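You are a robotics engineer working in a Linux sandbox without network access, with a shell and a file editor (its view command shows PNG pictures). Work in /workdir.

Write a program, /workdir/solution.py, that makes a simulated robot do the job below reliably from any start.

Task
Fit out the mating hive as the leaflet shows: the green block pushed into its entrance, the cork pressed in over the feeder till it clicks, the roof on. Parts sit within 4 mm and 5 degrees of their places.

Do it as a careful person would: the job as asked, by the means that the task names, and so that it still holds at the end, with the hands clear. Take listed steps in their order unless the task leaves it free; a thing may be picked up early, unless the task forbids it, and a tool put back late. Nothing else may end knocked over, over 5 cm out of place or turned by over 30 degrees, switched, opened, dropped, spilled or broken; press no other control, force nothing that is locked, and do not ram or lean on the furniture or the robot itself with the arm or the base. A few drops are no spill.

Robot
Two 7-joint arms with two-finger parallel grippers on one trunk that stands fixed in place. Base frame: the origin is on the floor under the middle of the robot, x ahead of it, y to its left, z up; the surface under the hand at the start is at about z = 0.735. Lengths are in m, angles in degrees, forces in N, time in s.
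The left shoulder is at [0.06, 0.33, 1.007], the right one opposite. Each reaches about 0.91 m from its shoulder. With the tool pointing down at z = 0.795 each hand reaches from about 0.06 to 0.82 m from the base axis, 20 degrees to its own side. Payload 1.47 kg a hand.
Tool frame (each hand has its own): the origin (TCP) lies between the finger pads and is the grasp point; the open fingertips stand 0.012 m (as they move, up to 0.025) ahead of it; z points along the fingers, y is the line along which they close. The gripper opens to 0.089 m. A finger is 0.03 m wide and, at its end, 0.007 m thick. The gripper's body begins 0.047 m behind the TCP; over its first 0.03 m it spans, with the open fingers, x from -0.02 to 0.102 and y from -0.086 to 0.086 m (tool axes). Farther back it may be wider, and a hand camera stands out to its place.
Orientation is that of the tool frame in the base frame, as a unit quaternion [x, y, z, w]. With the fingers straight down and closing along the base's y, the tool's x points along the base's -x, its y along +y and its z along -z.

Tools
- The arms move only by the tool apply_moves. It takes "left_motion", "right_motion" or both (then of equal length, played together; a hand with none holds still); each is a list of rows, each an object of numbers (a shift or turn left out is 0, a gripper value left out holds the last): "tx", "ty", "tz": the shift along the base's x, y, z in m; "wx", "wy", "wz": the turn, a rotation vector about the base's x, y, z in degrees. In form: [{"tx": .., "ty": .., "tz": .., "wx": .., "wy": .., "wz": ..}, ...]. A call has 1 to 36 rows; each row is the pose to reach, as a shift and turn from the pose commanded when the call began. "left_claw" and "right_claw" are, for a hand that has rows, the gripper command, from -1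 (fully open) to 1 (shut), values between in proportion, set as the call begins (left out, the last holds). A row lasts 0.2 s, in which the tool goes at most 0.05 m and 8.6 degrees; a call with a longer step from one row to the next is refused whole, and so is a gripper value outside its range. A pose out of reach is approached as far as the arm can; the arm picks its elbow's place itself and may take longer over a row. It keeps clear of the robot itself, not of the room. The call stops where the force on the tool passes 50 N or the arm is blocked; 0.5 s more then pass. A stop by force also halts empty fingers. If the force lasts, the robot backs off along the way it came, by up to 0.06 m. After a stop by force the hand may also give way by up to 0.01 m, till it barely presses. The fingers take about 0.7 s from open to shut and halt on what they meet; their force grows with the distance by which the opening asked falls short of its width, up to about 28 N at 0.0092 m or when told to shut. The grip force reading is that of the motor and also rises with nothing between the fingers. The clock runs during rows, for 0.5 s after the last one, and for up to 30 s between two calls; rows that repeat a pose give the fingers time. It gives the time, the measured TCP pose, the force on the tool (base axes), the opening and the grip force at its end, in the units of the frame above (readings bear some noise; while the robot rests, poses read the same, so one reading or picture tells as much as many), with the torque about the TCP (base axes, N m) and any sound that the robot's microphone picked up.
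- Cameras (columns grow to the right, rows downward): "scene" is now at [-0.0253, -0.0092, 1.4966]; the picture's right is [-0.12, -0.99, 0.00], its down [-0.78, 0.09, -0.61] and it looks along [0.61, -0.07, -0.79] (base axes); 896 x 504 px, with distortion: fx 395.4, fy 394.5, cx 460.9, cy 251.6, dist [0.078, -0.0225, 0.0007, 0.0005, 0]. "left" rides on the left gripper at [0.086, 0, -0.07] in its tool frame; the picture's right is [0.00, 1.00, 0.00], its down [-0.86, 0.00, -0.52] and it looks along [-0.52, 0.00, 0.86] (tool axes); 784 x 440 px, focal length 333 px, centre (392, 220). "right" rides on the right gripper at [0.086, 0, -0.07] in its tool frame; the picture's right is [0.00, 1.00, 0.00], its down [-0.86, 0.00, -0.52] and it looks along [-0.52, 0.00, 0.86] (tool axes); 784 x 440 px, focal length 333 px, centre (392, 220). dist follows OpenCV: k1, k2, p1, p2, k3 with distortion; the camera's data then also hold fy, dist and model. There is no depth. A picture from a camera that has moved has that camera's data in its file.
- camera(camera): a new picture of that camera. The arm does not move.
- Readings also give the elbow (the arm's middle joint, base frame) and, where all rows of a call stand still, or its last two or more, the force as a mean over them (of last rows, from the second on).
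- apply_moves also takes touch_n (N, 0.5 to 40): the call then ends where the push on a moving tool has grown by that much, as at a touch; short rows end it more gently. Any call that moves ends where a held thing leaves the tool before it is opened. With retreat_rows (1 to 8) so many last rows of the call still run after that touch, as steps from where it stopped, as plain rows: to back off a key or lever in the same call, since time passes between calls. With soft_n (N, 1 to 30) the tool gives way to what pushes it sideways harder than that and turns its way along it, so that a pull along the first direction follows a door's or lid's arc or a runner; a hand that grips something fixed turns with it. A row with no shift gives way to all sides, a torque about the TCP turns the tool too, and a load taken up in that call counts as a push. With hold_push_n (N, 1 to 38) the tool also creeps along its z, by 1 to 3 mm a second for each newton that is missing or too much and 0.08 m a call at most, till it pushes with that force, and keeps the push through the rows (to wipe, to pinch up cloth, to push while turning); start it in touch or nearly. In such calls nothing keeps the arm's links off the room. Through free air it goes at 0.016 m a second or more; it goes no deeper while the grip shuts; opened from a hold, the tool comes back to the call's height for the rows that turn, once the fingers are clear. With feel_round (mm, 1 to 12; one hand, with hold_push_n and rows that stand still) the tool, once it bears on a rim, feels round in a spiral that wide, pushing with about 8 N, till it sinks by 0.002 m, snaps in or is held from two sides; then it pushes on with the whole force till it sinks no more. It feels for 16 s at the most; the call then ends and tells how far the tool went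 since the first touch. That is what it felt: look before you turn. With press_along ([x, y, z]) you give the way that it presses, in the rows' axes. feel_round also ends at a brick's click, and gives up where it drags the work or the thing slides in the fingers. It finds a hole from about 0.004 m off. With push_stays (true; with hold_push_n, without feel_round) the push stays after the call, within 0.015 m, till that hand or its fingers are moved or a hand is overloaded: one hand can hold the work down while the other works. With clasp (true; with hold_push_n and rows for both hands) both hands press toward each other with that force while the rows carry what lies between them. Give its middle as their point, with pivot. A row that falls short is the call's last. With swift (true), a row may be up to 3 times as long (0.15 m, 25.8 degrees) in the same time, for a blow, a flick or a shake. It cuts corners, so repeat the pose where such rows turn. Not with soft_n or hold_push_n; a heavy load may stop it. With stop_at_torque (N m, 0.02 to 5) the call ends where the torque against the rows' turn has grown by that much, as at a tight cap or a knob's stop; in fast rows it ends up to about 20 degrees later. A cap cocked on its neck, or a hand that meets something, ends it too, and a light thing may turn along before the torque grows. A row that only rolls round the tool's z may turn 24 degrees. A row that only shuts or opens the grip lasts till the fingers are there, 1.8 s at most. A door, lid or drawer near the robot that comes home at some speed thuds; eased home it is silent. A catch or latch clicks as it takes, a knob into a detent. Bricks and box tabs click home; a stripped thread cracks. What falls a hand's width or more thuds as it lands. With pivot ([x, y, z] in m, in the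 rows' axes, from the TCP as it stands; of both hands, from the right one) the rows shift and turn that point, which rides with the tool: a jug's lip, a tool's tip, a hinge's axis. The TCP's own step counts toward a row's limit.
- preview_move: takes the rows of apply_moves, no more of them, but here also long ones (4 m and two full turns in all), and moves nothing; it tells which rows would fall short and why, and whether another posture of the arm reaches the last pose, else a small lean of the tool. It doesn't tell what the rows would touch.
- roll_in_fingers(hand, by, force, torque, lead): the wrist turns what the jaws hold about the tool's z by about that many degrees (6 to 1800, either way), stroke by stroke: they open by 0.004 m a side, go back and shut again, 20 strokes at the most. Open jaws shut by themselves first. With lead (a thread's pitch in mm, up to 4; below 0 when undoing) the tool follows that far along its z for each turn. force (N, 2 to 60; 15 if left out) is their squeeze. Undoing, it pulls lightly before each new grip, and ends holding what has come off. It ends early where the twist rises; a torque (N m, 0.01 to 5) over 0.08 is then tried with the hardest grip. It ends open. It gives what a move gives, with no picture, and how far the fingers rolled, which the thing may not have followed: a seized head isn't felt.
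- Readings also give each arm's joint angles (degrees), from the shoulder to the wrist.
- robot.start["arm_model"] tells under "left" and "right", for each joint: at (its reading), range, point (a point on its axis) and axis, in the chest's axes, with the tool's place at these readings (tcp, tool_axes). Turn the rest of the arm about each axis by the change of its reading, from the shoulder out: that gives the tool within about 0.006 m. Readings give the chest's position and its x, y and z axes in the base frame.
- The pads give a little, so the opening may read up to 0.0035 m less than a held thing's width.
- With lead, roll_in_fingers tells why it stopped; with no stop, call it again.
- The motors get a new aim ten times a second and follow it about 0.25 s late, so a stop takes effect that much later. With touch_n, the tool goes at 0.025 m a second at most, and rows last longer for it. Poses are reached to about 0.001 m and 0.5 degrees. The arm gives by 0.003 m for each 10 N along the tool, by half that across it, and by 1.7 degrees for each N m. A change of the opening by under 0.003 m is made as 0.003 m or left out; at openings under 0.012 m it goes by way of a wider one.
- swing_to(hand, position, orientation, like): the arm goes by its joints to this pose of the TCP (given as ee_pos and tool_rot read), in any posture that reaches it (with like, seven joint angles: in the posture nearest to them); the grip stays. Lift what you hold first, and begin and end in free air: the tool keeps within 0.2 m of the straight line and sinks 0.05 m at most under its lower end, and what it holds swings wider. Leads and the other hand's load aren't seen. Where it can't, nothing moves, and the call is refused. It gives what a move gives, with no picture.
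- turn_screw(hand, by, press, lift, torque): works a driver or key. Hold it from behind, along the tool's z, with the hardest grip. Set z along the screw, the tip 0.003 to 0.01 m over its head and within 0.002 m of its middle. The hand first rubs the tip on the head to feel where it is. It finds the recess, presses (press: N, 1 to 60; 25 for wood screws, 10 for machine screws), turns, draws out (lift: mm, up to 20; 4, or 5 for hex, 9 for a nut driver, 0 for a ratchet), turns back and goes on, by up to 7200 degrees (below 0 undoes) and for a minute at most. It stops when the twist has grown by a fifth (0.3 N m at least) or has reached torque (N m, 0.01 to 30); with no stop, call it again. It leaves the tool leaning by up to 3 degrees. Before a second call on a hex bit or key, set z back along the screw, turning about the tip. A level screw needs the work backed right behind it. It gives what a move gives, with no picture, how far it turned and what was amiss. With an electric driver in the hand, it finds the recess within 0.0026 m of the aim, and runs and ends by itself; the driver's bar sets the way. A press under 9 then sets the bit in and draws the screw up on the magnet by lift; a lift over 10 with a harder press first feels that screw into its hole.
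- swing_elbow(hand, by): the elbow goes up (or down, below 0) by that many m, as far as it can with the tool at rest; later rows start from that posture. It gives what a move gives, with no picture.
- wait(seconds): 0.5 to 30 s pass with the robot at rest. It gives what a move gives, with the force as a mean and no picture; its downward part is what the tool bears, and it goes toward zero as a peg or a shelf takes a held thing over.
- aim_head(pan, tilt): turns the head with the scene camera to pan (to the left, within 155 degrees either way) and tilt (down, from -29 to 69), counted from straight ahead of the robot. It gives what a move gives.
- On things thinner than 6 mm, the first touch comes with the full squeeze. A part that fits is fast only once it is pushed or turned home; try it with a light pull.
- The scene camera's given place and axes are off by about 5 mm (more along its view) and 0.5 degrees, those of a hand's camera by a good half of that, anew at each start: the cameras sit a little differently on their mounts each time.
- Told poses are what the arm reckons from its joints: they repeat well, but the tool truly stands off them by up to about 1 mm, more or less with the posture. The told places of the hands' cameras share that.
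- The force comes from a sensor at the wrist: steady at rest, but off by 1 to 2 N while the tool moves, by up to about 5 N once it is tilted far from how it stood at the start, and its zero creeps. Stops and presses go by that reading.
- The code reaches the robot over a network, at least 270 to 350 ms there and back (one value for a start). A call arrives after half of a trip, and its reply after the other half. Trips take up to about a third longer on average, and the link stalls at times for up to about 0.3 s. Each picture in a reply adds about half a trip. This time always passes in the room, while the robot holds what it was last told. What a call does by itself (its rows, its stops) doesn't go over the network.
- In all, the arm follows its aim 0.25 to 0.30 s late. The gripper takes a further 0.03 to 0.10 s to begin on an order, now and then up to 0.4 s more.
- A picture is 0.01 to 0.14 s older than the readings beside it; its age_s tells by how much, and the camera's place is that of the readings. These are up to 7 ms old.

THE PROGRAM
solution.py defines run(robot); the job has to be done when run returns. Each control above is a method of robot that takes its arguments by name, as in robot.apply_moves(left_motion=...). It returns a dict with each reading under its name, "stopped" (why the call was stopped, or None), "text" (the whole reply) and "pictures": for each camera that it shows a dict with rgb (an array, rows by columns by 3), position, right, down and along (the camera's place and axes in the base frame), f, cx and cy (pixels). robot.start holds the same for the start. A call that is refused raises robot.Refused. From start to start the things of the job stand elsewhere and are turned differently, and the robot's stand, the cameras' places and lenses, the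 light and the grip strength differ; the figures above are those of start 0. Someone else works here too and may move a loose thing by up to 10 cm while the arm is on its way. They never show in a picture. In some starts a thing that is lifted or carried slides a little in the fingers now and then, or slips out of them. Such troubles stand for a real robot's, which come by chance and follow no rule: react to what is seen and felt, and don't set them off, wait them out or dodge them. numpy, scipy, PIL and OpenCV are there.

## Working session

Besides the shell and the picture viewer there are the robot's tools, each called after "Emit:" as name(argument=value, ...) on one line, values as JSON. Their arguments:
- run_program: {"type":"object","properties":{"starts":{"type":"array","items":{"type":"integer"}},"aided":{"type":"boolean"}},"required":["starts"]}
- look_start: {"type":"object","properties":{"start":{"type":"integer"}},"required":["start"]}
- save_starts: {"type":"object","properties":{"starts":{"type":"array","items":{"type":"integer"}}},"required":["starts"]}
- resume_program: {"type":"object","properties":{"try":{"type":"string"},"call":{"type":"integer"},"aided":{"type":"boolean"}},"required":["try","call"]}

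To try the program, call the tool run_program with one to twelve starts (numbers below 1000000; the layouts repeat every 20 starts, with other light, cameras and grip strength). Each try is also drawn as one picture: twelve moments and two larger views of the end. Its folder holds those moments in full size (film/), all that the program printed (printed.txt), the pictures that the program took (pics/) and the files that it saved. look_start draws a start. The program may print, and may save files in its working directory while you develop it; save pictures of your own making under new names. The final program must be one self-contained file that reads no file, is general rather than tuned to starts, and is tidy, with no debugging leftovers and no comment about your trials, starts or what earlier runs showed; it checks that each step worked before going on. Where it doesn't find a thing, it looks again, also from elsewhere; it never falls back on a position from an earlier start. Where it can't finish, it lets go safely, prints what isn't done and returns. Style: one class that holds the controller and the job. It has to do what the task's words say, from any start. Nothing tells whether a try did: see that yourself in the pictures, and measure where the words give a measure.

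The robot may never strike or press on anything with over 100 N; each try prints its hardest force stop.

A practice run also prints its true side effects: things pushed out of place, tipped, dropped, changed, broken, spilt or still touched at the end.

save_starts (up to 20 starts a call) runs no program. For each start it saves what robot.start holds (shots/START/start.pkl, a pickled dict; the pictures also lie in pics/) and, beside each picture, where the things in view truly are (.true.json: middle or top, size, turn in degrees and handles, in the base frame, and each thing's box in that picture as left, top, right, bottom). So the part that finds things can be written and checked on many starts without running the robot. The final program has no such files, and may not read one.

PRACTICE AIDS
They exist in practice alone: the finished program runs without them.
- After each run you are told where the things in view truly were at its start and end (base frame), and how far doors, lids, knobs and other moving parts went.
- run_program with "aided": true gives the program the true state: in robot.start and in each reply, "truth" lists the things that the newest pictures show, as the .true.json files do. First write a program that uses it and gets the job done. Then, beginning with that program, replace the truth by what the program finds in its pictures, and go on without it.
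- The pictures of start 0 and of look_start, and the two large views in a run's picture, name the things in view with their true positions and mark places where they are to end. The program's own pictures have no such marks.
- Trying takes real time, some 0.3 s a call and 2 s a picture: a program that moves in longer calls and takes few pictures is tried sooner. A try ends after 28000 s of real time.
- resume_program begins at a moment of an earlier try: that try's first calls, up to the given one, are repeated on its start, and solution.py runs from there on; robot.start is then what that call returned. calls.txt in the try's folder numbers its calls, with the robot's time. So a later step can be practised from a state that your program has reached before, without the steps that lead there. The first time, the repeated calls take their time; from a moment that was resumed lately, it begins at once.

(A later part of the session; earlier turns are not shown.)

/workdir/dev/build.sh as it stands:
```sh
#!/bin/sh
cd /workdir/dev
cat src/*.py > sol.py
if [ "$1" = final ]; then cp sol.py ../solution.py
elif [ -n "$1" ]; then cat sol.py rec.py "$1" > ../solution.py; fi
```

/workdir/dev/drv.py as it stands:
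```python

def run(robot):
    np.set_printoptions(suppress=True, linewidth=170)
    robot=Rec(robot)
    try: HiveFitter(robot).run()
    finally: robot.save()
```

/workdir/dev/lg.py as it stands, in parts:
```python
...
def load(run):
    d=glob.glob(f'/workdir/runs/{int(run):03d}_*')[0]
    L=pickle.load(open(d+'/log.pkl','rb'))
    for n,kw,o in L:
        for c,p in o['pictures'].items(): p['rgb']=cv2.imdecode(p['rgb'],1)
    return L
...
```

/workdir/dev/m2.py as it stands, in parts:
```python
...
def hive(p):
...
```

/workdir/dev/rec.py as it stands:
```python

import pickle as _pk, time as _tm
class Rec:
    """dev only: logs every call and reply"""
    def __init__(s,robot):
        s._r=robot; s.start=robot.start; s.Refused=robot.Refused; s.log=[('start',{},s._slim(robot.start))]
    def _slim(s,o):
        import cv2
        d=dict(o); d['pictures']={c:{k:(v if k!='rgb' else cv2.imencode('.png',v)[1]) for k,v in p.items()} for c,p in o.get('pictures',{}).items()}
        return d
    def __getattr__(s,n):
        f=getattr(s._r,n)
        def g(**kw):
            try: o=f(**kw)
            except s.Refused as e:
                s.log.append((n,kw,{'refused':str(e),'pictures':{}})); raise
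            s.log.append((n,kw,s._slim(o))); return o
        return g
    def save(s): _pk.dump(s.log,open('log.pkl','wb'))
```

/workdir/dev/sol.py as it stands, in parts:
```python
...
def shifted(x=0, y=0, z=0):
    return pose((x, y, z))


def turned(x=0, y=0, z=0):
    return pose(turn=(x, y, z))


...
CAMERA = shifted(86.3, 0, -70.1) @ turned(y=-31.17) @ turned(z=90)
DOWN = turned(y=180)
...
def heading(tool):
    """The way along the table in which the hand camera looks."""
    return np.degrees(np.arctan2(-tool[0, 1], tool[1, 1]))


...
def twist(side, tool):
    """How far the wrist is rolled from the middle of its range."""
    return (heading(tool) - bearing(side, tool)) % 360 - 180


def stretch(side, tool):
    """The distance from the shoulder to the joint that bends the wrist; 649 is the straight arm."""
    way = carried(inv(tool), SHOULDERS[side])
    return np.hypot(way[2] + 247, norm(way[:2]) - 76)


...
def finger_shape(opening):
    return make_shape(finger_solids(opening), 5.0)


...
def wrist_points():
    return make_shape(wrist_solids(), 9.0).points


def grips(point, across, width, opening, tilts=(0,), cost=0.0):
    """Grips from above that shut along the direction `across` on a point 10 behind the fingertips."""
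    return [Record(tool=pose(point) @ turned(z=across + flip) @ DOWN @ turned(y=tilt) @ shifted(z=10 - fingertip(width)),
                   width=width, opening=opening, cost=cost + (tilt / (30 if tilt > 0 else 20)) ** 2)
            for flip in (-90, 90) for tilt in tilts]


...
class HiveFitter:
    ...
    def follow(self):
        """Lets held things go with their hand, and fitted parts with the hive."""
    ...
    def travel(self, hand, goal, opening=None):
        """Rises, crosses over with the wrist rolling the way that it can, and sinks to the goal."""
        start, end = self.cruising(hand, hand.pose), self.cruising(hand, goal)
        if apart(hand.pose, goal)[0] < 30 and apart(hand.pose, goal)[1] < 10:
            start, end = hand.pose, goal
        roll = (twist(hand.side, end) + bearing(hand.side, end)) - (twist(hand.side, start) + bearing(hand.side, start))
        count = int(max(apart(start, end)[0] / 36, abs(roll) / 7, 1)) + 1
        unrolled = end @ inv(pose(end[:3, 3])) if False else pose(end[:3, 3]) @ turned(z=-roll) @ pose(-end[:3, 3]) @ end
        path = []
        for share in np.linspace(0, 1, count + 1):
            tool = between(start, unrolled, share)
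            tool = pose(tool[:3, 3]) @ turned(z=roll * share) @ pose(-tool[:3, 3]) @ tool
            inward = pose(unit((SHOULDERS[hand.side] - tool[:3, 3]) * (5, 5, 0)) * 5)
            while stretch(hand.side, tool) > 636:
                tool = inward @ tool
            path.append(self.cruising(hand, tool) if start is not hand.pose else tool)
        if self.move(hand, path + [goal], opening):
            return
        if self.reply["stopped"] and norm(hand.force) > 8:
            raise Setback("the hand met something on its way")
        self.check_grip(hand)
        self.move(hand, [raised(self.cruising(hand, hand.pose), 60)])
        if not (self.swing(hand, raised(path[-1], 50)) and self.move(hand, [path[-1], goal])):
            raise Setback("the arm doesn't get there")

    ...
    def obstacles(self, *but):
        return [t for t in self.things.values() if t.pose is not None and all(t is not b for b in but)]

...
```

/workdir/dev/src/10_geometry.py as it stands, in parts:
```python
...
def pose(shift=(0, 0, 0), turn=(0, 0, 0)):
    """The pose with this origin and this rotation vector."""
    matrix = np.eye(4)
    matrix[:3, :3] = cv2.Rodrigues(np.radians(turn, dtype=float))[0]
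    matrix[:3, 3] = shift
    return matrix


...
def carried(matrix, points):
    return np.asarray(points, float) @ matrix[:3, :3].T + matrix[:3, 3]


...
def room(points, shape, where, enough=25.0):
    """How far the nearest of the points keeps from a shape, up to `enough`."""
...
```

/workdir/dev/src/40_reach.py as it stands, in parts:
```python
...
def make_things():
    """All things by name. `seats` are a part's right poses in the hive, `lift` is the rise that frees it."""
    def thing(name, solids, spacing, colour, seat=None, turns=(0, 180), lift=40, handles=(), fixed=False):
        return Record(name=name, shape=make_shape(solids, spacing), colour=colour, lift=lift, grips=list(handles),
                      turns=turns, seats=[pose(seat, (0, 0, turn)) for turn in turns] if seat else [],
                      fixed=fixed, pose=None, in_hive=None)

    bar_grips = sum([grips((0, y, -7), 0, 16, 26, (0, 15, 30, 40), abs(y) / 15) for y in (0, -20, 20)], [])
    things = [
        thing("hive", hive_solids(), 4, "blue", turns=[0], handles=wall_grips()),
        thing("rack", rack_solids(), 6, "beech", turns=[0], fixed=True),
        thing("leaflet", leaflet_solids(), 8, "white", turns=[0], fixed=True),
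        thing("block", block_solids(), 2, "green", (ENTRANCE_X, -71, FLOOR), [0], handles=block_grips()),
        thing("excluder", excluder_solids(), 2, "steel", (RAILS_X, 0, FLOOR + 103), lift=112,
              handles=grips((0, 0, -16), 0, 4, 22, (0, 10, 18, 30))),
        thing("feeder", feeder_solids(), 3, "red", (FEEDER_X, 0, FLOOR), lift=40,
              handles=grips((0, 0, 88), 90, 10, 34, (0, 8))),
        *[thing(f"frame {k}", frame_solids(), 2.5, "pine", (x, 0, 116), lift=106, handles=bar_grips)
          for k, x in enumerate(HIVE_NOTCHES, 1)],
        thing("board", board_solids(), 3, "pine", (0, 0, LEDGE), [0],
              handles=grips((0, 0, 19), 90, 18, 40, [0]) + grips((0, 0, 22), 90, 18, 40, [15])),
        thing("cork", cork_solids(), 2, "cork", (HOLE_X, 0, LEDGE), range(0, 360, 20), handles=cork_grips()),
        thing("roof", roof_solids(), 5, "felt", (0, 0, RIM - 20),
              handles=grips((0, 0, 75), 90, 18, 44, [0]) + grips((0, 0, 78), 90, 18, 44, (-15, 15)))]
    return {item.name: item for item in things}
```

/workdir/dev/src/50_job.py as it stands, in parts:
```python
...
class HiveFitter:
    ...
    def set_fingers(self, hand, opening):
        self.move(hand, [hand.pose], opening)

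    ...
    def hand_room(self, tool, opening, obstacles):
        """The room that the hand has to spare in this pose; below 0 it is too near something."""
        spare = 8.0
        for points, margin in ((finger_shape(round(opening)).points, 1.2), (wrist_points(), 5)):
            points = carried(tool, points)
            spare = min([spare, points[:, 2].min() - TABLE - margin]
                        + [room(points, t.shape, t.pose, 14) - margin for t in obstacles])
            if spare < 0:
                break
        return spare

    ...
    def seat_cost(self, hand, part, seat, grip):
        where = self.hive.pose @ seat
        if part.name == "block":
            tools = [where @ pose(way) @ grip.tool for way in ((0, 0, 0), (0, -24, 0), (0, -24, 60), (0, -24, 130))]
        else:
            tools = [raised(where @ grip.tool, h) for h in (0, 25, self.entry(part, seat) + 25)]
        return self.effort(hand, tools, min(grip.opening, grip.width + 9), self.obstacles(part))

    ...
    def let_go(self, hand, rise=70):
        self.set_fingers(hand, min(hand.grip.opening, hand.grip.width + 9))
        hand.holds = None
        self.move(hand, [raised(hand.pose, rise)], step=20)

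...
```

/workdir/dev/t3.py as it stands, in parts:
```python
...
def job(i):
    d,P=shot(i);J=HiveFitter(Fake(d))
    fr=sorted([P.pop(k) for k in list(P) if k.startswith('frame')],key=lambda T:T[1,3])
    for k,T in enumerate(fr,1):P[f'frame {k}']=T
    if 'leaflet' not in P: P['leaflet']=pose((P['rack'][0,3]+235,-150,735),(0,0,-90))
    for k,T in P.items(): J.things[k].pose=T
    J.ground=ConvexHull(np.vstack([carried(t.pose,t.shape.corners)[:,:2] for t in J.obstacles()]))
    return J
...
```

View /workdir/start0/pics/000_scene.png

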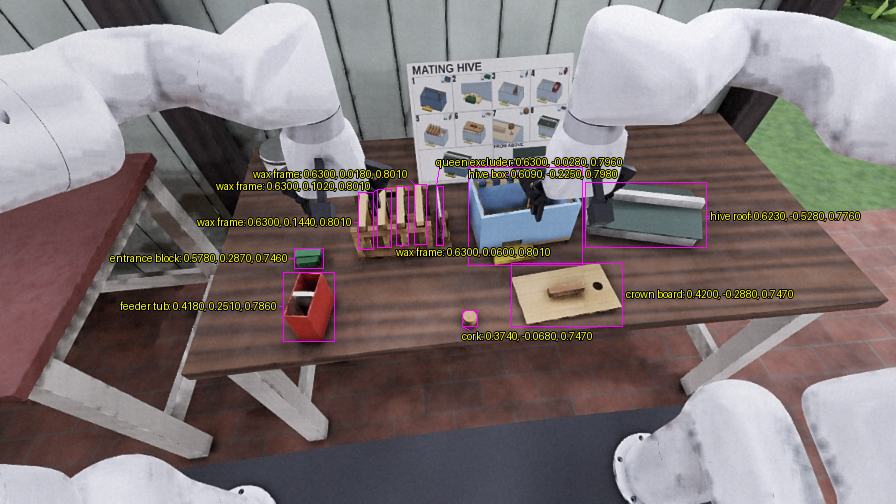

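```bash
cd /workdir/dev; cat t3.py tr.py lg.py; ls ../pics | head -100; ls ../runs ../runs/*; cat ../shots/18/*scene*.true.json 2>/dev/null || ls ../shots/18 ../shots/18/pics
```

```text
from tr import *
import time,sys
class Fake:
    def __init__(s,d): s.start=d
def job(i):
    d,P=shot(i);J=HiveFitter(Fake(d))
    fr=sorted([P.pop(k) for k in list(P) if k.startswith('frame')],key=lambda T:T[1,3])
    for k,T in enumerate(fr,1):P[f'frame {k}']=T
    if 'leaflet' not in P: P['leaflet']=pose((P['rack'][0,3]+235,-150,735),(0,0,-90))
    for k,T in P.items(): J.things[k].pose=T
    J.ground=ConvexHull(np.vstack([carried(t.pose,t.shape.corners)[:,:2] for t in J.obstacles()]))
    return J
if __name__=='__main__':
  for i in map(int,sys.argv[1:]):
    J=job(i);line=f'{i}: ';t0=time.time()
    for p in J.things.values():
        if p.seats:
            pl=J.plan(p)
            line+=p.name[:2]+p.name[-1]+(' NONE | ' if not pl else f' {pl.hand.side[0].upper()}{"*" if pl.spot is not None else ""}{lean(pl.grip.tool):.0f} {pl.cost:.1f}| ')
            p.in_hive=p.seats[0];J.follow()
    print(line,'%.0fs'%(time.time()-t0),flush=True)
import json,pickle,numpy as np
from sol import *
def truthposes(things):
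    P={};n=0
    for t in things:
        c=np.array(t['centre'])*1000;k=t['name']
        T=pose((c[0],c[1],t['foot_top_z'][0]*1000),(0,0,t['yaw']))
        if k=='hive box':P['hive']=T@shifted(y=20)
        elif k=='wax frame':P[f'frame {n+1}']=T@shifted(z=96);n+=1
        elif k=='queen excluder':P['excluder']=T@shifted(z=103)
        else:P[{'feeder tub':'feeder','entrance block':'block','crown board':'board','hive roof':'roof','cork':'cork','hive leaflet':'leaflet'}.get(k,k)]=T
    return P
def shot(i):
    T={}
    for c in ['scene','left','right']:
        for t in json.load(open(f'/workdir/shots/{i}/pics/000_{c}.true.json'))['things']: T[(t['name'],tuple(t['centre']))]=t
    P=truthposes(T.values());P['rack']=P['excluder']@shifted(-109,0,-113)
    return pickle.load(open(f'/workdir/shots/{i}/start.pkl','rb')),P
import pickle,cv2,numpy as np,glob
from scipy.spatial.transform import Rotation as Rot
def load(run):
    d=glob.glob(f'/workdir/runs/{int(run):03d}_*')[0]
    L=pickle.load(open(d+'/log.pkl','rb'))
    for n,kw,o in L:
        for c,p in o['pictures'].items(): p['rgb']=cv2.imdecode(p['rgb'],1)
    return L
def mont(ims,out,cols=2,sc=1):
    ims=[cv2.resize(np.ascontiguousarray(i),None,fx=sc,fy=sc,interpolation=cv2.INTER_CUBIC if sc>1 else cv2.INTER_AREA) for i in ims]
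    h=max(i.shape[0] for i in ims);w=max(i.shape[1] for i in ims)
    M=np.zeros(((len(ims)+cols-1)//cols*h,cols*w,3),np.uint8)
    for k,i in enumerate(ims): M[k//cols*h:k//cols*h+i.shape[0],k%cols*w:k%cols*w+i.shape[1]]=i
    cv2.imwrite('/workdir/pics/'+out,M[...,::-1])
def tag(im,t):
    im=np.ascontiguousarray(im).copy(); cv2.putText(im,str(t),(5,28),0,1,(255,255,0),2); return im
a.png
b.png
sc0.png
sc12.png
sc16.png
sc4.png
sc8.png
../runs:
002_start5
003_start10

../runs/002_start5:
calls.txt
film.png
printed.txt
solution.py

../runs/003_start10:
calls.txt
film.png
log.pkl
printed.txt
solution.py
../shots/18:
pics
start.pkl

../shots/18/pics:
000_left.json
000_left.png
000_left.true.json
000_right.json
000_right.png
000_right.true.json
000_scene.json
000_scene.png
000_scene.true.json
```

```bash
cd /workdir/dev; export OMP_NUM_THREADS=1 OPENBLAS_NUM_THREADS=1; sh build.sh; cat > t4.py <<'E'
from t3 import *
J=job(18)
for p in J.things.values():
    if p.seats:
        if p.name.startswith('frame'):
            g=p.grips[0];print(p.name, g.tool.round(1).tolist())
            for nm,where,op in (('pick',p.pose,g.opening),('seat',J.hive.pose@p.seats[0],25),('seat',J.hive.pose@p.seats[0],21)):
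                tool=where@g.tool
                for t in J.obstacles(p):
                    r1=room(carried(tool,finger_shape(op).points),t.shape,t.pose,14);r2=room(carried(tool,wrist_points()),t.shape,t.pose,14)
                    if min(r1,r2)<13: print('  ',nm,op,t.name,round(r1,1),round(r2,1))
        p.in_hive=p.seats[0];J.follow()
E
python3 t4.py; cat ../shots/18/pics/000_scene.true.json | head -c 2500
```

```text
frame 1 [[-0.0, 1.0, 0.0, -0.0], [1.0, 0.0, -0.0, 0.0], [-0.0, 0.0, -1.0, 7.5], [0.0, 0.0, 0.0, 1.0]]
   pick 26 frame 2 9.0 14
   seat 25 excluder -1.5 14
   seat 25 feeder 10.0 14
   seat 21 excluder -0.5 14
   seat 21 feeder 12.0 14
frame 2 [[-0.0, 1.0, 0.0, -0.0], [1.0, 0.0, -0.0, 0.0], [-0.0, 0.0, -1.0, 7.5], [0.0, 0.0, 0.0, 1.0]]
   pick 26 frame 3 9.0 14
   seat 25 frame 1 1.5 14
   seat 21 frame 1 3.5 14
frame 3 [[-0.0, 1.0, 0.0, -0.0], [1.0, 0.0, -0.0, 0.0], [-0.0, 0.0, -1.0, 7.5], [0.0, 0.0, 0.0, 1.0]]
   pick 26 frame 4 9.0 14
   seat 25 frame 2 1.5 14
   seat 21 frame 2 3.5 14
frame 4 [[-0.0, 1.0, 0.0, -0.0], [1.0, 0.0, -0.0, 0.0], [-0.0, 0.0, -1.0, 7.5], [0.0, 0.0, 0.0, 1.0]]
   seat 25 hive -2.1 14
   seat 25 frame 3 1.5 14
   seat 21 hive -1.5 14
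   seat 21 frame 3 3.5 14
{"time_s": 0.0, "things": [{"name": "hive box", "centre": [0.46, -0.132, 0.798], "size": [0.228, 0.176, 0.126], "yaw": -89.0, "tilt": 0, "foot_top_z": [0.735, 0.861], "box": [383, 161, 496, 268]}, {"name": "wax frame", "centre": [0.48, 0.194, 0.801], "size": [0.016, 0.12, 0.096], "yaw": -90.0, "tilt": 0, "foot_top_z": [0.753, 0.849], "box": [288, 209, 314, 271]}, {"name": "wax frame", "centre": [0.48, 0.152, 0.801], "size": [0.016, 0.12, 0.096], "yaw": -90.0, "tilt": 0, "foot_top_z": [0.753, 0.849], "box": [307, 205, 333, 266]}, {"name": "wax frame", "centre": [0.48, 0.11, 0.801], "size": [0.016, 0.12, 0.096], "yaw": -90.0, "tilt": 0, "foot_top_z": [0.753, 0.849], "box": [326, 201, 351, 261]}, {"name": "wax frame", "centre": [0.48, 0.068, 0.801], "size": [0.016, 0.12, 0.096], "yaw": -90.0, "tilt": 0, "foot_top_z": [0.753, 0.849], "box": [345, 197, 369, 256]}, {"name": "queen excluder", "centre": [0.48, 0.022, 0.796], "size": [0.004, 0.102, 0.103], "yaw": -90.0, "tilt": 0, "foot_top_z": [0.745, 0.848], "box": [369, 196, 387, 254]}, {"name": "feeder tub", "centre": [0.268, 0.187, 0.786], "size": [0.046, 0.1, 0.102], "yaw": -138.0, "tilt": 0, "foot_top_z": [0.735, 0.837], "box": [278, 295, 348, 365]}, {"name": "entrance block", "centre": [0.528, 0.275, 0.746], "size": [0.058, 0.038, 0.022], "yaw": 138.0, "tilt": 0, "foot_top_z": [0.735, 0.757], "box": [258, 233, 289, 260]}, {"name": "crown board", "centre": [0.268, -0.184, 0.747], "size": [0.212, 0.12, 0.024], "yaw": -91.0, "tilt": 0, "foot_top_z": [0.735, 0.759], "box": [437, 256, 541, 327]}, {"name": "hive roof", "centre": [0.453, -0.491, 0.776], "size": [0.256, 0.166, 0.082], "yaw": 41.0, "tilt": 0, "foot_top_z": [0.735, 0.817], "box": [517, 152, 637, 241]}, {"name": "cork", "centre": [0.344, 0.022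, 0.747], "size": [0.03, 0.03, 0.024], "yaw": 95.0, "tilt": 0, "foot_top_z": [0.735, 0.759], "box": [386, 277, 400, 291]}, {"name": "hive leaflet", "centre": [0.735, -0.282, 0.868], "size": [0.42, 0.193, 0.265], "yaw": -89.0, "tilt": 0, "foot_top_z": [0.735, 1.0], "box": [374, 41, 546, 178]}]}
```

```bash
cd /workdir/dev; export OMP_NUM_THREADS=1 OPENBLAS_NUM_THREADS=1
python3 - <<'E'
import re
p='src/40_reach.py';s=open(p).read()
s=s.replace("bar_grips = sum([grips((0, y, -7), 0, 16, 26, (0, 15, 30, 40), abs(y) / 15) for y in (0, -20, 20)], [])",
"bar_grips = sum([grips((0, y, 1.5 + tilt / 12), 0, 16, 28, [tilt], abs(y) / 15)\n                     for y in (0, -20, 20) for tilt in (0, 15, 30, 40)], [])")
s=s.replace("handles=grips((0, 0, -16), 0, 4, 22, (0, 10, 18, 30))),","handles=grips((0, 0, -12), 0, 4, 22, (0, 10, 18, 30))),")
open(p,'w').write(s)
p='src/50_job.py';s=open(p).read()
s=s.replace("min(grip.opening, grip.width + 9), self.obstacles(part))","grip.width + 5, self.obstacles(part))")
s=s.replace("self.set_fingers(hand, min(hand.grip.opening, hand.grip.width + 9))","self.set_fingers(hand, hand.grip.width + 5)")
open(p,'w').write(s)
p='src/40_reach.py';s=open(p).read()
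E
sed -i 's/(finger_shape(round(opening)).points, 1.2)/(finger_shape(round(opening)).points, 0.8)/' src/50_job.py
sh build.sh drv.py; python3 t3.py 18 12 19 0
```

```text
18: blk L8 1.7| exr R0 0.4| fer R0 0.8| fr1 R0 0.8| fr2 R0 0.8| fr3 L0 0.8| fr4 NONE | bod L0 0.6| cok R0 0.8| rof R0 0.5|  5s
12: blk L15 2.4| exr R0 0.4| fer R0 0.8| fr1 R0 0.8| fr2 R0 0.8| fr3 R0 0.8| fr4 NONE | bod L15 1.0| cok R0 0.8| rof R0 0.5|  5s
19: blk L8 1.7| exr R0 0.4| fer R0 0.8| fr1 R15 1.4| fr2 R15 1.1| fr3 L15 1.1| fr4 NONE | bod R0 0.7| cok R0 0.8| rof R0 0.5|  3s
0: blk L12 2.5| exr R10 0.6| fer R8 1.5| fr1 R15 1.4| fr2 R15 1.1| fr3 R30 1.8| fr4 NONE | bod R0 0.7| cok R0 0.8| rof R0 0.5|  2s
```

```bash
cd /workdir/dev; export OMP_NUM_THREADS=1 OPENBLAS_NUM_THREADS=1
sed -i 's|grips((0, y, 1.5 + tilt / 12)|grips((0, y, 2 + tilt / 12)|' src/40_reach.py
sh build.sh drv.py; python3 t3.py 18 12 19 0
```

```text
18: blk L8 1.7| exr R0 0.4| fer R0 0.8| fr1 R0 0.8| fr2 R0 0.8| fr3 L0 0.8| fr4 L0 1.9| bod L0 0.6| cok R0 0.8| rof R0 0.5|  2s
12: blk L15 2.4| exr R0 0.4| fer R0 0.8| fr1 R0 0.8| fr2 R0 0.8| fr3 R0 0.8| fr4 L0 2.0| bod L15 1.0| cok R0 0.8| rof R0 0.5|  2s
19: blk L8 1.7| exr R0 0.4| fer R0 0.8| fr1 R15 1.3| fr2 R15 1.1| fr3 L15 1.1| fr4 L0 2.8| bod R0 0.7| cok R0 0.8| rof R0 0.5|  1s
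0: blk L12 2.5| exr R10 0.6| fer R8 1.5| fr1 R15 1.3| fr2 R15 1.1| fr3 R30 1.8| fr4 L*15 4.9| bod R0 0.7| cok R0 0.8| rof R0 0.5|  3s
```

Emit:
run_program(starts=[18], aided=true)

```text
start 18: the program crashed; ended at 25 s after 9 calls; force stops 0; side effects: none; picture: runs/004_start18/film.png
truly, at the start (base frame, m): hive box middle [0.46, -0.132, 0.798], turned -89.0 degrees; wax frame middle [0.48, 0.194, 0.801], turned -90.0 degrees; wax frame middle [0.48, 0.152, 0.801], turned -90.0 degrees; wax frame middle [0.48, 0.11, 0.801], turned -90.0 degrees; wax frame middle [0.48, 0.068, 0.801], turned -90.0 degrees; queen excluder middle [0.48, 0.022, 0.796], turned -90.0 degrees; feeder tub middle [0.268, 0.187, 0.786], turned -138.0 degrees; entrance block middle [0.528, 0.275, 0.746], turned 138.0 degrees; crown board middle [0.268, -0.184, 0.747], turned -91.0 degrees; hive roof middle [0.453, -0.491, 0.776], turned 41.0 degrees; cork middle [0.344, 0.022, 0.747], turned 95.0 degrees; hive leaflet middle [0.735, -0.282, 0.868], turned -89.0 degrees
truly, at the end (base frame, m): hive box middle [0.46, -0.132, 0.798], turned -89.0 degrees; wax frame middle [0.48, 0.194, 0.801], turned -90.0 degrees; wax frame middle [0.48, 0.152, 0.801], turned -90.0 degrees; wax frame middle [0.48, 0.11, 0.801], turned -90.0 degrees; wax frame middle [0.48, 0.068, 0.801], turned -90.0 degrees; queen excluder middle [0.48, 0.022, 0.796], turned -90.0 degrees; feeder tub middle [0.268, 0.187, 0.786], turned -138.0 degrees; entrance block middle [0.528, 0.275, 0.746], turned 138.0 degrees; crown board middle [0.268, -0.184, 0.747], turned -91.0 degrees; hive roof middle [0.453, -0.491, 0.776], turned 41.0 degrees; cork middle [0.344, 0.022, 0.747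], turned 95.0 degrees
Traceback (most recent call last):
  File "solution.py", line 1125, in run
    try: HiveFitter(robot).run()
         ~~~~~~~~~~~~~~~~~~~~~^^
  File "solution.py", line 1092, in run
    self.survey()
    ~~~~~~~~~~~^^
  File "solution.py", line 809, in survey
    own += [self.overview(hand, yaw=180), self.overview(hand, x=560, height=1200, yaw=160 if hand.side == "left" else 200)]
                                          ~~~~~~~~~~~~~^^^^^^^^^^^^^^^^^^^^^^^^^^^^^^^^^^^^^^^^^^^^^^^^^^^^^^^^^^^^^^^^^^^
  File "solution.py", line 799, in overview
    self.travel(hand, shifted(x, y, height) @ turned(z=yaw + 90) @ DOWN @ inv(CAMERA), None if hand.holds else OPEN)
    ~~~~~~~~~~~^^^^^^^^^^^^^^^^^^^^^^^^^^^^^^^^^^^^^^^^^^^^^^^^^^^^^^^^^^^^^^^^^^^^^^^^^^^^^^^^^^^^^^^^^^^^^^^^^^^^^
  File "solution.py", line 724, in travel
    raise Setback("the arm doesn't get there")
RuntimeError: the arm doesn't get there
```

```bash
cd /workdir/dev; cat > calls.py <<'E'
import sys
from lg import *
np.set_printoptions(suppress=True,linewidth=200,precision=1)
L=load(sys.argv[1]);a=int(sys.argv[2]) if len(sys.argv)>2 else 0;b=int(sys.argv[3]) if len(sys.argv)>3 else 9999
for k,(n,kw,o) in enumerate(L):
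    if not a<=k<=b: continue
    s=f'{k} {n} '
    side=None
    for key,v in kw.items():
        if key.endswith('_motion'): side=key[:-7]; s+=f'{side[0].upper()}x{len(v)} {np.array(list(v[-1].values()))*[1e3,1e3,1e3,1,1,1]} '
        elif key=='hand': side=v
        else: s+=f'{key}={np.round(v,2) if not isinstance(v,str) else v} '
    if side and f'{side}_ee_pos' in o:
        s+=f"-> t{o['time_s']} {np.array(o[side+'_ee_pos'])*1e3} F{np.array(o[side+'_contact_force'])} w{o[side+'_grip_width']*1e3:.1f}"
        if len(sys.argv)>4: s+=f" J{np.array(o[side+'_joint angles'])}"
    s+=' '+(o.get('refused') or o.get('text','').split('time_s')[0].strip().replace('\n',' '))[:260] if n!='camera' else ''
    print(s)
E
python3 calls.py 4 0 99 j
```

```text
0 start  
1 apply_moves Rx25 [ -69.6 -283.8   50.8    0.1   -0.1 -166.2] -> t5.9 [ 337.6 -504.8 1076.4] F[ 0.1  0.1 -0.2] w88.7 J[ 17.1 -38.1 -34.6 125.3 -20.4  87.7 -24.5] 
2 apply_moves Rx3 [ -5.8 -23.7   4.2  -0.   -0.  -13.9] -> t7.4 [ 331.4 -528.9 1081.1] F[-0.1  0.2  0. ] w88.7 J[ 12.7 -36.  -34.8 123.4 -19.6  87.5 -15.7] 
3 apply_moves left_claw=-1.0 Lx6 [73.5 27.8 89.5 -0.  31.2 -0. ] -> t9.6 [ 507.8  190.4 1135.7] F[-0.3 -0.1 -0.8] w88.7 J[  19.2   40.5  -19.3   30.6   20.4  140.3 -166.7] 
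4 camera camera=left 
5 apply_moves left_claw=-1.0 Lx25 [ 43.   -6.3 -19.7  -0.1   0.  166.5] -> t16.2 [ 550.4  183.8 1115.2] F[0.2 0.5 1.5] w88.7 J[ 20.2 -16.4  -2.6 121.8  -4.4  43.4   6.5] 
6 apply_moves left_claw=-1.0 Lx24 [-34.   15.7 -19.7   0.1  -0.1 166.5] -> t22.0 [ 516.3  199.7 1095.6] F[ 0.2  0.6 -1.5] w88.7 J[ 16.8  34.2   3.7  47.7  -7.  129.2 170.3] 
7 apply_moves left_claw=-1.0 Lx4 [ 78.7 -22.3  -0.8   0.    0.    6.9] -> t23.5 [ 531.8  195.1 1094.6] F[-0.4  0.  -0.7] w88.7 J[ 16.8  49.5   2.   20.9  -4.2 140.8 175.7] 
8 apply_moves Lx2 [ 0.  0. 60.  0.  0. -0.] -> t24.6 [ 530.8  195.4 1097.8] F[-0.2  0.3 -0.5] w88.7 J[ 16.8  48.5   1.9  22.3  -4.1 140.3 175.8] 
9 swing_to position=[0.5 0.2 1.1] orientation=[ 0.2  0.9  0.1 -0.3] like=[ 15.9   0.    0.  110.    0.   70.  175.9]  it found no way there; nothing moved
```

```bash
cd /workdir/dev; export OMP_NUM_THREADS=1 OPENBLAS_NUM_THREADS=1
python3 - <<'E'
p='src/50_job.py';s=open(p).read()
s=s.replace("turned(z=yaw + 90) @ DOWN @ inv(CAMERA)","turned(z=yaw) @ DOWN @ turned(z=90) @ inv(CAMERA)")
s=s.replace("end @ inv(pose(end[:3, 3])) if False else ","")
open(p,'w').write(s)
E
sh build.sh drv.py; python3 -c "
from sol import *
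for side,y in (('left',190),('right',-340)):
  for x,h,yaw in ((470,1240,180),(560,1200,160),(560,1200,200)):
    T=shifted(x, y, h) @ turned(z=yaw) @ DOWN @ turned(z=90) @ inv(CAMERA);print(T[:3,3].round(),T[:3,2].round(2),heading(T),twist(side,T),stretch(side,T))
"
```

```text
[ 432.  190. 1135.] [ 0.52 -0.   -0.86] 180.0 20.601165528422285 371.9045619158298
[ 525.  203. 1095.] [ 0.49 -0.18 -0.86] 160.0 -4.6971480042768405 389.39158366197717
[ 525.  177. 1095.] [ 0.49  0.18 -0.86] -160.00000000000003 38.206494884525995 423.98902802505563
[ 432. -340. 1135.] [ 0.52 -0.   -0.86] 180.0 1.5380160402559397 350.05899714788706
[ 525. -327. 1095.] [ 0.49 -0.18 -0.86] 160.0 -20.35088589080661 385.093935621913
[ 525. -353. 1095.] [ 0.49  0.18 -0.86] -160.00000000000003 22.81451768761775 387.68019549343086
```

Emit:
run_program(starts=[18], aided=true)

```text
start 18: the program ran to its end; ended at 515 s after 254 calls; force stops 0; side effects: none; picture: runs/005_start18/film.png
truly, at the start (base frame, m): hive box middle [0.46, -0.132, 0.798], turned -89.0 degrees; wax frame middle [0.48, 0.194, 0.801], turned -90.0 degrees; wax frame middle [0.48, 0.152, 0.801], turned -90.0 degrees; wax frame middle [0.48, 0.11, 0.801], turned -90.0 degrees; wax frame middle [0.48, 0.068, 0.801], turned -90.0 degrees; queen excluder middle [0.48, 0.022, 0.796], turned -90.0 degrees; feeder tub middle [0.268, 0.187, 0.786], turned -138.0 degrees; entrance block middle [0.528, 0.275, 0.746], turned 138.0 degrees; crown board middle [0.268, -0.184, 0.747], turned -91.0 degrees; hive roof middle [0.453, -0.491, 0.776], turned 41.0 degrees; cork middle [0.344, 0.022, 0.747], turned 95.0 degrees; hive leaflet middle [0.735, -0.282, 0.868], turned -89.0 degrees
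truly, at the end (base frame, m): hive box middle [0.478, -0.135, 0.798], turned -89.0 degrees; wax frame middle [0.48, 0.068, 0.801], turned -90.0 degrees; feeder tub middle [0.499, -0.211, 0.798], turned -90.0 degrees; entrance block middle [0.405, -0.086, 0.758], turned -91.0 degrees; crown board middle [0.497, -0.134, 0.865], turned -90.0 degrees; hive roof middle [0.496, -0.132, 0.888], turned 91.0 degrees; cork middle [0.498, -0.211, 0.865], turned 131.0 degrees
 0.17]
   see hive [0.81 0.   0.  ] 13 [ 0.02 -0.46 -0.01] [ 0.    0.   -0.01]
   hive unseen
   line up 0.78 0.12
   lower [-0.75 -0.54  1.34] [0.4 0.2 0.5] stopped in row 5 (left hand): the force on the tool changed by as much as was asked; the commanded pose now lies on the row's line, as far along as the tool got 
   in hive [  0.4  -0.8 117.3] [-0.1  0.2 -0. ]
   see hive [0.81 0.76 0.09] 180 [ 0.46 -0.56  0.04] [-0.01  0.01  0.02]
   result 0.9530201342281879 142 [ -0.1  -0.9 117.4] [-0.1  0.1  0.1] [0.22 0.09 0.29 0.16 0.16 0.07]
cork 396.2 ('right', np.float64(1.0), False, 15, -3)
   see cork [0.8  0.95 1.  ] 64 [0.19 2.94 0.  ] [-0.    0.   -3.69]
   grip 29.6 30 [-0.2 -0.3  0.5]
   held cork 0.69 25 [0.48 0.12 0.19] [-0.02  0.04 -0.  ] [1.02 0.3  0.81 0.29 0.69 0.3 ]
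   see hive [0.94 0.27 0.06] 103 [-1.4  -2.34 -0.36] [-0.    0.    0.14]
   hive unseen
   line up 0.95 0.09
   lower [-0.07  0.36  7.09] [-0.2 -0.2  0.1] stopped in row 7 (right hand): the force on the tool changed by as much as was asked; the commanded pose now lies on the row's line, as far along as the tool got 
 [ 80.26075291   1.16680133 119.02746945]
   in hive [ 80.3   1.2 119. ] [  0.8  -0.6 119.8]
   lower [0.27 0.24 6.76] [-0.2 -0.2  1.3] stopped in row 8 (right hand): the force on the tool changed by as much as was asked; the commanded pose now lies on the row's line, as far along as the tool got 
15 [2.17094124 1.23598769 3.45527544] [-3.4 -2.3 14.3] 
25 [2.57094124 1.53598769 3.35527544] [-6.8 -5.  23.6] 
38 [4.87094124 3.13598769 2.35527544] [-10.6  -7.9  35.9] 
   see hive [0.41 0.14 0.1 ] 81 [ 1.76 -3.06  0.  ] [-0.   0.  -0.2]
   result 0.47619047619047616 30 [ 82.5   1.9 119.5] [  1.   -0.2 119.7] [0.73 0.89 1.59 1.78 1.81 1.86]
roof 474.4 ('right', np.float64(0.5), False, 0, 64)
   see roof [0.98 0.94 0.66] 200 [-0.16  1.58 -0.29] [-0.    0.01 -0.04]
   grip 18.0 18 [-1.  -0.9  1.5]
   held roof 0.9 112 [0.18 0.06 0.26] [ 0.2  -0.02  0.02] [1.   0.08 0.09 0.05 0.09 0.05]
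   see hive [0. 0. 0.] 0 [0. 0. 0.] [ 0.  0. -0.]
   hive unseen
   line up 0.54 0.31
   lower [ 0.64 -0.56 18.14] [ 2.4 -1.  -1.5] stopped in row 11 (right hand): the force on the tool changed by as much as was asked; the commanded pose now lies on the row's line, as far along as the tool got 
   in hive [  0.7   1.6 112.1] [ -0.1  -0.9 179.8]
   see hive [0. 0. 0.] 0 [0. 0. 0.] [ 0.  0. -0.]
   result 0.9595959595959596 190 [  0.1   1.9 110.8] [  0.    0.2 179.9] [0.46 0.07 0.16 0.08 0.15 0.05]
```

```bash
cd /workdir; cat runs/005_start18/printed.txt; ls runs/005_start18 runs/005_start18/film
```

```text
hive [(np.float64(0.68), np.float64(0.83), np.float64(1.0)), (np.float64(0.68), np.float64(0.84), np.float64(0.81)), (np.float64(0.76), np.float64(0.76), np.float64(0.99)), (np.float64(0.71), np.float64(0.81), np.float64(0.94))]
rack [(np.float64(0.74), np.float64(0.75), np.float64(1.0)), (np.float64(0.69), np.float64(0.76), np.float64(0.97)), (np.float64(0.78), np.float64(0.74), np.float64(0.48)), (np.float64(0.75), np.float64(0.72), np.float64(0.29))]
board [(np.float64(0.98), np.float64(0.98), np.float64(0.67)), (np.float64(0.6), np.float64(0.96), np.float64(0.9)), (np.float64(0.97), np.float64(0.72), np.float64(0.67)), (np.float64(0.82), np.float64(0.9), np.float64(0.38))]
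roof [(np.float64(1.0), np.float64(0.91), np.float64(0.92)), (np.float64(0.82), np.float64(0.91), np.float64(0.91))]
feeder [(np.float64(0.91), np.float64(0.84), np.float64(1.0)), (np.float64(1.0), np.float64(0.96), np.float64(0.37)), (np.float64(1.0), np.float64(0.96), np.float64(0.45))]
block [(np.float64(0.87), np.float64(0.91), np.float64(1.0)), (np.float64(0.78), np.float64(0.93), np.float64(1.0))]
cork [(np.float64(0.74), np.float64(0.84), np.float64(1.0)), (np.float64(0.67), np.float64(0.91), np.float64(1.0)), (np.float64(0.74), np.float64(0.88), np.float64(1.0))]
leaflet [(np.float64(0.66), np.float64(0.75), np.float64(0.35))]
block 30.3 ('left', np.float64(1.7), False, 8, 53)
   see block [0.62 0.91 1.  ] 89 [ 0.6   0.02 -0.31] [ 0.   -0.    0.04]
   grip 58.0 58 [-0.3  0.   0. ]
   see hive [0.78 0.81 0.93] 558 [-1.83 -0.21 -0.38] [-0.01  0.01  0.04]
   grip 16.0 16 [-0.2  0.2  0.3]
   held block 0.42 51 [-1.61  0.08 -0.13] [ 0.02 -0.04 -0.03] [0.51 0.29 0.59 0.27 0.54 0.27]
   see hive [0.77 0.93 0.16] 103 [1.67 1.8  0.62] [-0.01 -0.03 -0.22]
   hive unseen
   line up 15.06 0.12
   held block 0.52 63 [-0.56  0.23  0.35] [-0.05  0.08 -0.01] [0.57 0.32 0.64 0.27 0.52 0.28]
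   see hive [0.82 0.75 0.12] 75 [1.85 2.59 0.36] [-0.   -0.02  0.07]
   hive unseen
   line up 0.83 0.09
   push -12 [-34.7 -83.8  13.2] [-3.   0.3 -0.1] [1.6 0.  0.6] [539.4 -94.6 852.9] 
   push -6 [-33.5 -81.1  13.6] [-9.1  2.3  6.5] [ 5.3 -0.4  0.3] [540.5 -95.4 852.6] 
   push -3 [-33.  -77.5  14.1] [-15.1   2.1   9. ] [10.8 -0.2  0.3] [543.1 -96.4 853.9] 
   push 0 [-33.  -74.2  14.1] [-20.2   0.6  10.9] [15.1 -0.3 -3. ] [545.6 -96.8 855.2] 
   push 2 [-32.7 -71.3  13.8] [-24.8   0.   12.2] [19.9  0.9 -3. ] [547.7 -97.  855.8] 
   push 4 [-32.6 -69.9  14.7] [-28.3  -2.5  15.7] [22.7  1.4 -4. ] [549.3 -96.8 856. ] 
   push 6 [-32.7 -67.4  14.7] [-32.7  -4.4  19.7] [25.6  2.4 -3.6] [550.5 -96.6 857.3] 
excluder 121.0 ('right', np.float64(0.5), False, 0, -40)
   see excluder [0.88 0.48 1.  ] 186 [-0.68  0.34  0.03] [ 0.  -0.   0.4]
   grip 4.1000000000000005 4 [0.  0.  0.5]
   held excluder 0.82 89 [-1.38 -0.   -0.04] [-0.1  -0.05 -0.07] [0.65 0.14 0.94 0.09 0.41 0.18]
   see hive [0.38 0.67 0.97] 364 [ 1.4   2.65 -0.26] [ 0.01 -0.01 -0.15]
   line up 13.05 0.26
   held excluder 0.76 82 [0.08 0.04 0.02] [ 0.02  0.07 -0.07] [0.63 0.15 0.95 0.08 0.36 0.2 ]
   see hive [0.86 0.74 0.95] 828 [0.08 0.16 0.03] [-0.   -0.03 -0.  ]
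   line up 0.09 0.38
   lower [ 0.3  -0.71 91.04] [ 0.  -0.2 -0.1] stopped in row 15 (right hand): the force on the tool changed by as much as was asked; the commanded pose now lies on the row's line, as far along as the tool got 
   in hive [ 43.8   0.3 204. ] [ 0.  -0.  -0.3]
   see hive [0.81 0.82 0.98] 799 [0.5  0.31 0.21] [-0.   -0.02  0.01]
   result 0.42857142857142855 84 [ 42.2   1.2 203.6] [-0.  -0.6 -1. ] [0.18 1.48 1.94 1.86 0.27 0.29]
feeder 170.5 ('right', np.float64(1.4), False, 8, -26)
   see feeder [0.88 0.92 1.  ] 290 [ 0.16  1.34 -0.48] [ 0.01  0.07 -0.01]
   grip 10.0 10 [0.2 0.1 0.3]
   held feeder 0.8 152 [-0.03 -0.06  0.02] [ 0.06 -0.3  -0.09] [0.08 0.11 0.09 0.16 0.14 0.13]
   see hive [0.51 0.89 0.28] 215 [-1.12 -1.16 -0.1 ] [ 0. -0.  0.]
   line up 1.35 0.35
   lower [-0.24  0.25  1.3 ] [ 0.2 -0.1  0.9] stopped in row 7 (right hand): the force on the tool changed by as much as was asked; the commanded pose now lies on the row's line, as far along as the tool got 
   in hive [76.8 -0.1 11.3] [ -0.5  -0.1 179.8]
   see hive [0.63 0.87 0.33] 332 [ 0.01 -0.05  0.23] [ 0.01 -0.    0.05]
   result 0.0 0 [77.3 -0.1 11.3] [ -0.5  -0.2 179.6] [1.32 3.   1.99 1.99 2.   1.59]
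frame 1 215.7 None
frame 2 215.7 ('right', np.float64(1.7), False, 0, -46)
   see frame 2 [0.9 1.  1. ] 113 [-0.57 -0.87 -0.04] [0.   0.   0.24]
   grip 16.0 16 [0.2 0.  0.7]
   held frame 2 0.94 107 [-0.26 -0.04  0.99] [ 0.01 -0.02 -0.16] [0.18 0.06 0.2  0.11 0.15 0.06]
   see hive [0.77 0.83 0.68] 610 [ 0.78  1.16 -0.51] [-0.01  0.03 -0.03]
   line up 1.44 0.32
   lower [ 0.35 -0.16 -0.88] [0.1 0.1 0.4] None 
   held frame 2 0.92 84 [-0.31  0.04 -0.05] [-0.02  0.22 -0.03] [0.13 0.11 0.27 0.28 0.21 0.08]
   see hive [0.72 0.79 0.58] 441 [-0.02  0.12  0.21] [0.01 0.   0.01]
   line up 0.48 0.49
   lower [-0.11  0.25  2.05] [0.3 0.1 1. ] stopped in row 11 (right hand): the force on the tool changed by as much as was asked; the commanded pose now lies on the row's line, as far along as the tool got 
   in hive [-15.2  -0.  116.1] [ 0.3 -0.2 -0.4]
   see hive [0.73 0.83 0.68] 540 [-0.03  0.01  0.18] [-0.02  0.01 -0.  ]
   result 0.97 97 [-14.9   1.3 116.5] [ 0.4 -0.3 -0.4] [0.06 1.49 0.94 1.35 1.81 0.12]
frame 3 261.2 ('left', np.float64(0.9), False, 0, 23)
   see frame 3 [1. 1. 1.] 125 [-0.23  0.2  -0.09] [0.   0.   0.09]
   grip 16.0 16 [-0.1 -0.2  0.2]
   held frame 3 0.94 113 [-0.69  0.13 -0.23] [ 0.27  0.2  -0.04] [0.22 0.05 0.18 0.08 0.16 0.05]
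   see hive [0.71 0.8  0.52] 492 [0.61 0.96 0.98] [ 0.03 -0.02 -0.15]
   line up 2.07 0.78
   held frame 3 0.96 115 [-0.    0.02 -0.02] [0.02 0.02 0.01] [0.2  0.05 0.17 0.08 0.15 0.05]
   see hive [0.7  0.78 0.52] 470 [ 0.08  0.17 -0.15] [ 0.03 -0.01 -0.01]
   line up 0.5 0.27
   lower [-0.05 -0.33 -0.72] [-0.1  0.2 -0.2] None 
   held frame 3 0.92 84 [-0.33 -0.01 -0.12] [0.   0.23 0.04] [0.27 0.09 0.23 0.27 0.23 0.06]
   see hive [0.5  0.82 0.43] 346 [-0.32 -0.06  0.03] [0.   0.03 0.01]
   line up 0.67 0.42
   lower [-0.38 -0.23  1.85] [-0.3  0.5  0.7] stopped in row 11 (left hand): the force on the tool changed by as much as was asked; the commanded pose now lies on the row's line, as far along as the tool got 
   in hive [-48.8  -0.3 115.8] [0.3 0.1 0.4]
   see hive [0.7  0.84 0.55] 494 [ 0.27  0.05 -0.07] [ 0.02  0.01 -0.03]
   result 0.99 99 [-48.6   1.1 116.3] [0.1 0.  0.5] [0.05 1.43 0.84 1.24 1.81 0.1 ]
frame 4 312.4 ('left', np.float64(1.9), False, 0, 18)
   see frame 4 [0.97 1.   1.  ] 121 [-0.3  -0.02 -0.12] [0.   0.   0.09]
   grip 16.0 16 [-0.3  0.2  0.2]
   held frame 4 0.97 116 [-0.76 -0.02 -0.12] [-0.2   0.39  0.  ] [0.19 0.05 0.17 0.09 0.14 0.05]
   see hive [0.73 0.78 0.38] 375 [-0.33  0.13  0.11] [ 0.03 -0.03 -0.03]
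   line up 0.78 0.6
   lower [-0.18 -0.03 -0.46] [-0.1  0.3 -0.3] None 
   held frame 4 0.89 81 [ 0.48 -0.02 -0.13] [ 0.02 -0.13  0.02] [0.25 0.1  0.24 0.29 0.22 0.06]
   see hive [0.46 0.86 0.28] 243 [-0.    0.04 -0.2 ] [-0.02 -0.    0.  ]
   hive unseen
   line up 1.13 0.45
   lower [-0.01 -0.56  4.56] [-0.5  0.3  0.6] stopped in row 11 (left hand): the force on the tool changed by as much as was asked; the commanded pose now lies on the row's line, as far along as the tool got 
   in hive [-82.4  -0.  118.6] [-0.1 -0.3 -0.3]
   see hive [0.7  0.72 0.39] 409 [-0.76  0.11 -0.07] [-0.01 -0.01  0.08]
   result 1.0 100 [-82.5   1.4 116.8] [ 0.4 -0.3 -0. ] [0.05 1.43 0.82 1.22 1.81 0.1 ]
board 355.1 ('left', np.float64(0.6), False, 0, -22)
   see board [0.94 0.98 0.8 ] 253 [-0.45  0.16  0.2 ] [ 0.   -0.02 -0.12]
   grip 18.0 18 [ 0.  -0.3  0. ]
   held board 0.85 80 [ 0.36 -0.2   0.05] [-0.1  -0.11  0.03] [0.14 0.17 0.1  0.16 0.09 0.06]
   see hive [0. 0. 0.] 0 [0. 0. 0.] [ 0.  0. -0.]
   hive unseen
   line up 0.63 0.13
   held board 0.79 76 [-0.01 -0.05  0.05] [-0.05  0.04  0.01] [0.14 0.16 0.09 0.14 0.09 0.06]
   see hive [0. 0. 0.] 0 [0. 0. 0.] [ 0.  0. -0.]
   hive unseen
   line up 9.63 0.14
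   held board 0.89 56 [ 0.05  0.02 -0.2 ] [ 0.02 -0.19 -0.01] [0.14 0.27 0.07 0.18 0.05 0.17]
   see hive [0.81 0.   0.  ] 13 [ 0.02 -0.46 -0.01] [ 0.    0.   -0.01]
   hive unseen
   line up 0.78 0.12
   lower [-0.75 -0.54  1.34] [0.4 0.2 0.5] stopped in row 5 (left hand): the force on the tool changed by as much as was asked; the commanded pose now lies on the row's line, as far along as the tool got 
   in hive [  0.4  -0.8 117.3] [-0.1  0.2 -0. ]
   see hive [0.81 0.76 0.09] 180 [ 0.46 -0.56  0.04] [-0.01  0.01  0.02]
   result 0.9530201342281879 142 [ -0.1  -0.9 117.4] [-0.1  0.1  0.1] [0.22 0.09 0.29 0.16 0.16 0.07]
cork 396.2 ('right', np.float64(1.0), False, 15, -3)
   see cork [0.8  0.95 1.  ] 64 [0.19 2.94 0.  ] [-0.    0.   -3.69]
   grip 29.6 30 [-0.2 -0.3  0.5]
   held cork 0.69 25 [0.48 0.12 0.19] [-0.02  0.04 -0.  ] [1.02 0.3  0.81 0.29 0.69 0.3 ]
   see hive [0.94 0.27 0.06] 103 [-1.4  -2.34 -0.36] [-0.    0.    0.14]
   hive unseen
   line up 0.95 0.09
   lower [-0.07  0.36  7.09] [-0.2 -0.2  0.1] stopped in row 7 (right hand): the force on the tool changed by as much as was asked; the commanded pose now lies on the row's line, as far along as the tool got 
 [ 80.26075291   1.16680133 119.02746945]
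   in hive [ 80.3   1.2 119. ] [  0.8  -0.6 119.8]
   lower [0.27 0.24 6.76] [-0.2 -0.2  1.3] stopped in row 8 (right hand): the force on the tool changed by as much as was asked; the commanded pose now lies on the row's line, as far along as the tool got 
15 [2.17094124 1.23598769 3.45527544] [-3.4 -2.3 14.3] 
25 [2.57094124 1.53598769 3.35527544] [-6.8 -5.  23.6] 
38 [4.87094124 3.13598769 2.35527544] [-10.6  -7.9  35.9] 
   see hive [0.41 0.14 0.1 ] 81 [ 1.76 -3.06  0.  ] [-0.   0.  -0.2]
   result 0.47619047619047616 30 [ 82.5   1.9 119.5] [  1.   -0.2 119.7] [0.73 0.89 1.59 1.78 1.81 1.86]
roof 474.4 ('right', np.float64(0.5), False, 0, 64)
   see roof [0.98 0.94 0.66] 200 [-0.16  1.58 -0.29] [-0.    0.01 -0.04]
   grip 18.0 18 [-1.  -0.9  1.5]
   held roof 0.9 112 [0.18 0.06 0.26] [ 0.2  -0.02  0.02] [1.   0.08 0.09 0.05 0.09 0.05]
   see hive [0. 0. 0.] 0 [0. 0. 0.] [ 0.  0. -0.]
   hive unseen
   line up 0.54 0.31
   lower [ 0.64 -0.56 18.14] [ 2.4 -1.  -1.5] stopped in row 11 (right hand): the force on the tool changed by as much as was asked; the commanded pose now lies on the row's line, as far along as the tool got 
   in hive [  0.7   1.6 112.1] [ -0.1  -0.9 179.8]
   see hive [0. 0. 0.] 0 [0. 0. 0.] [ 0.  0. -0.]
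   result 0.9595959595959596 190 [  0.1   1.9 110.8] [  0.    0.2 179.9] [0.46 0.07 0.16 0.08 0.15 0.05]
runs/005_start18:
calls.txt
film
film.png
log.pkl
pics
printed.txt
solution.py

runs/005_start18/film:
00_0s.png
01_27s.png
02_71s.png
03_89s.png
04_111s.png
05_145s.png
06_186s.png
07_235s.png
08_296s.png
09_351s.png
10_432s.png
11_515s.png
```

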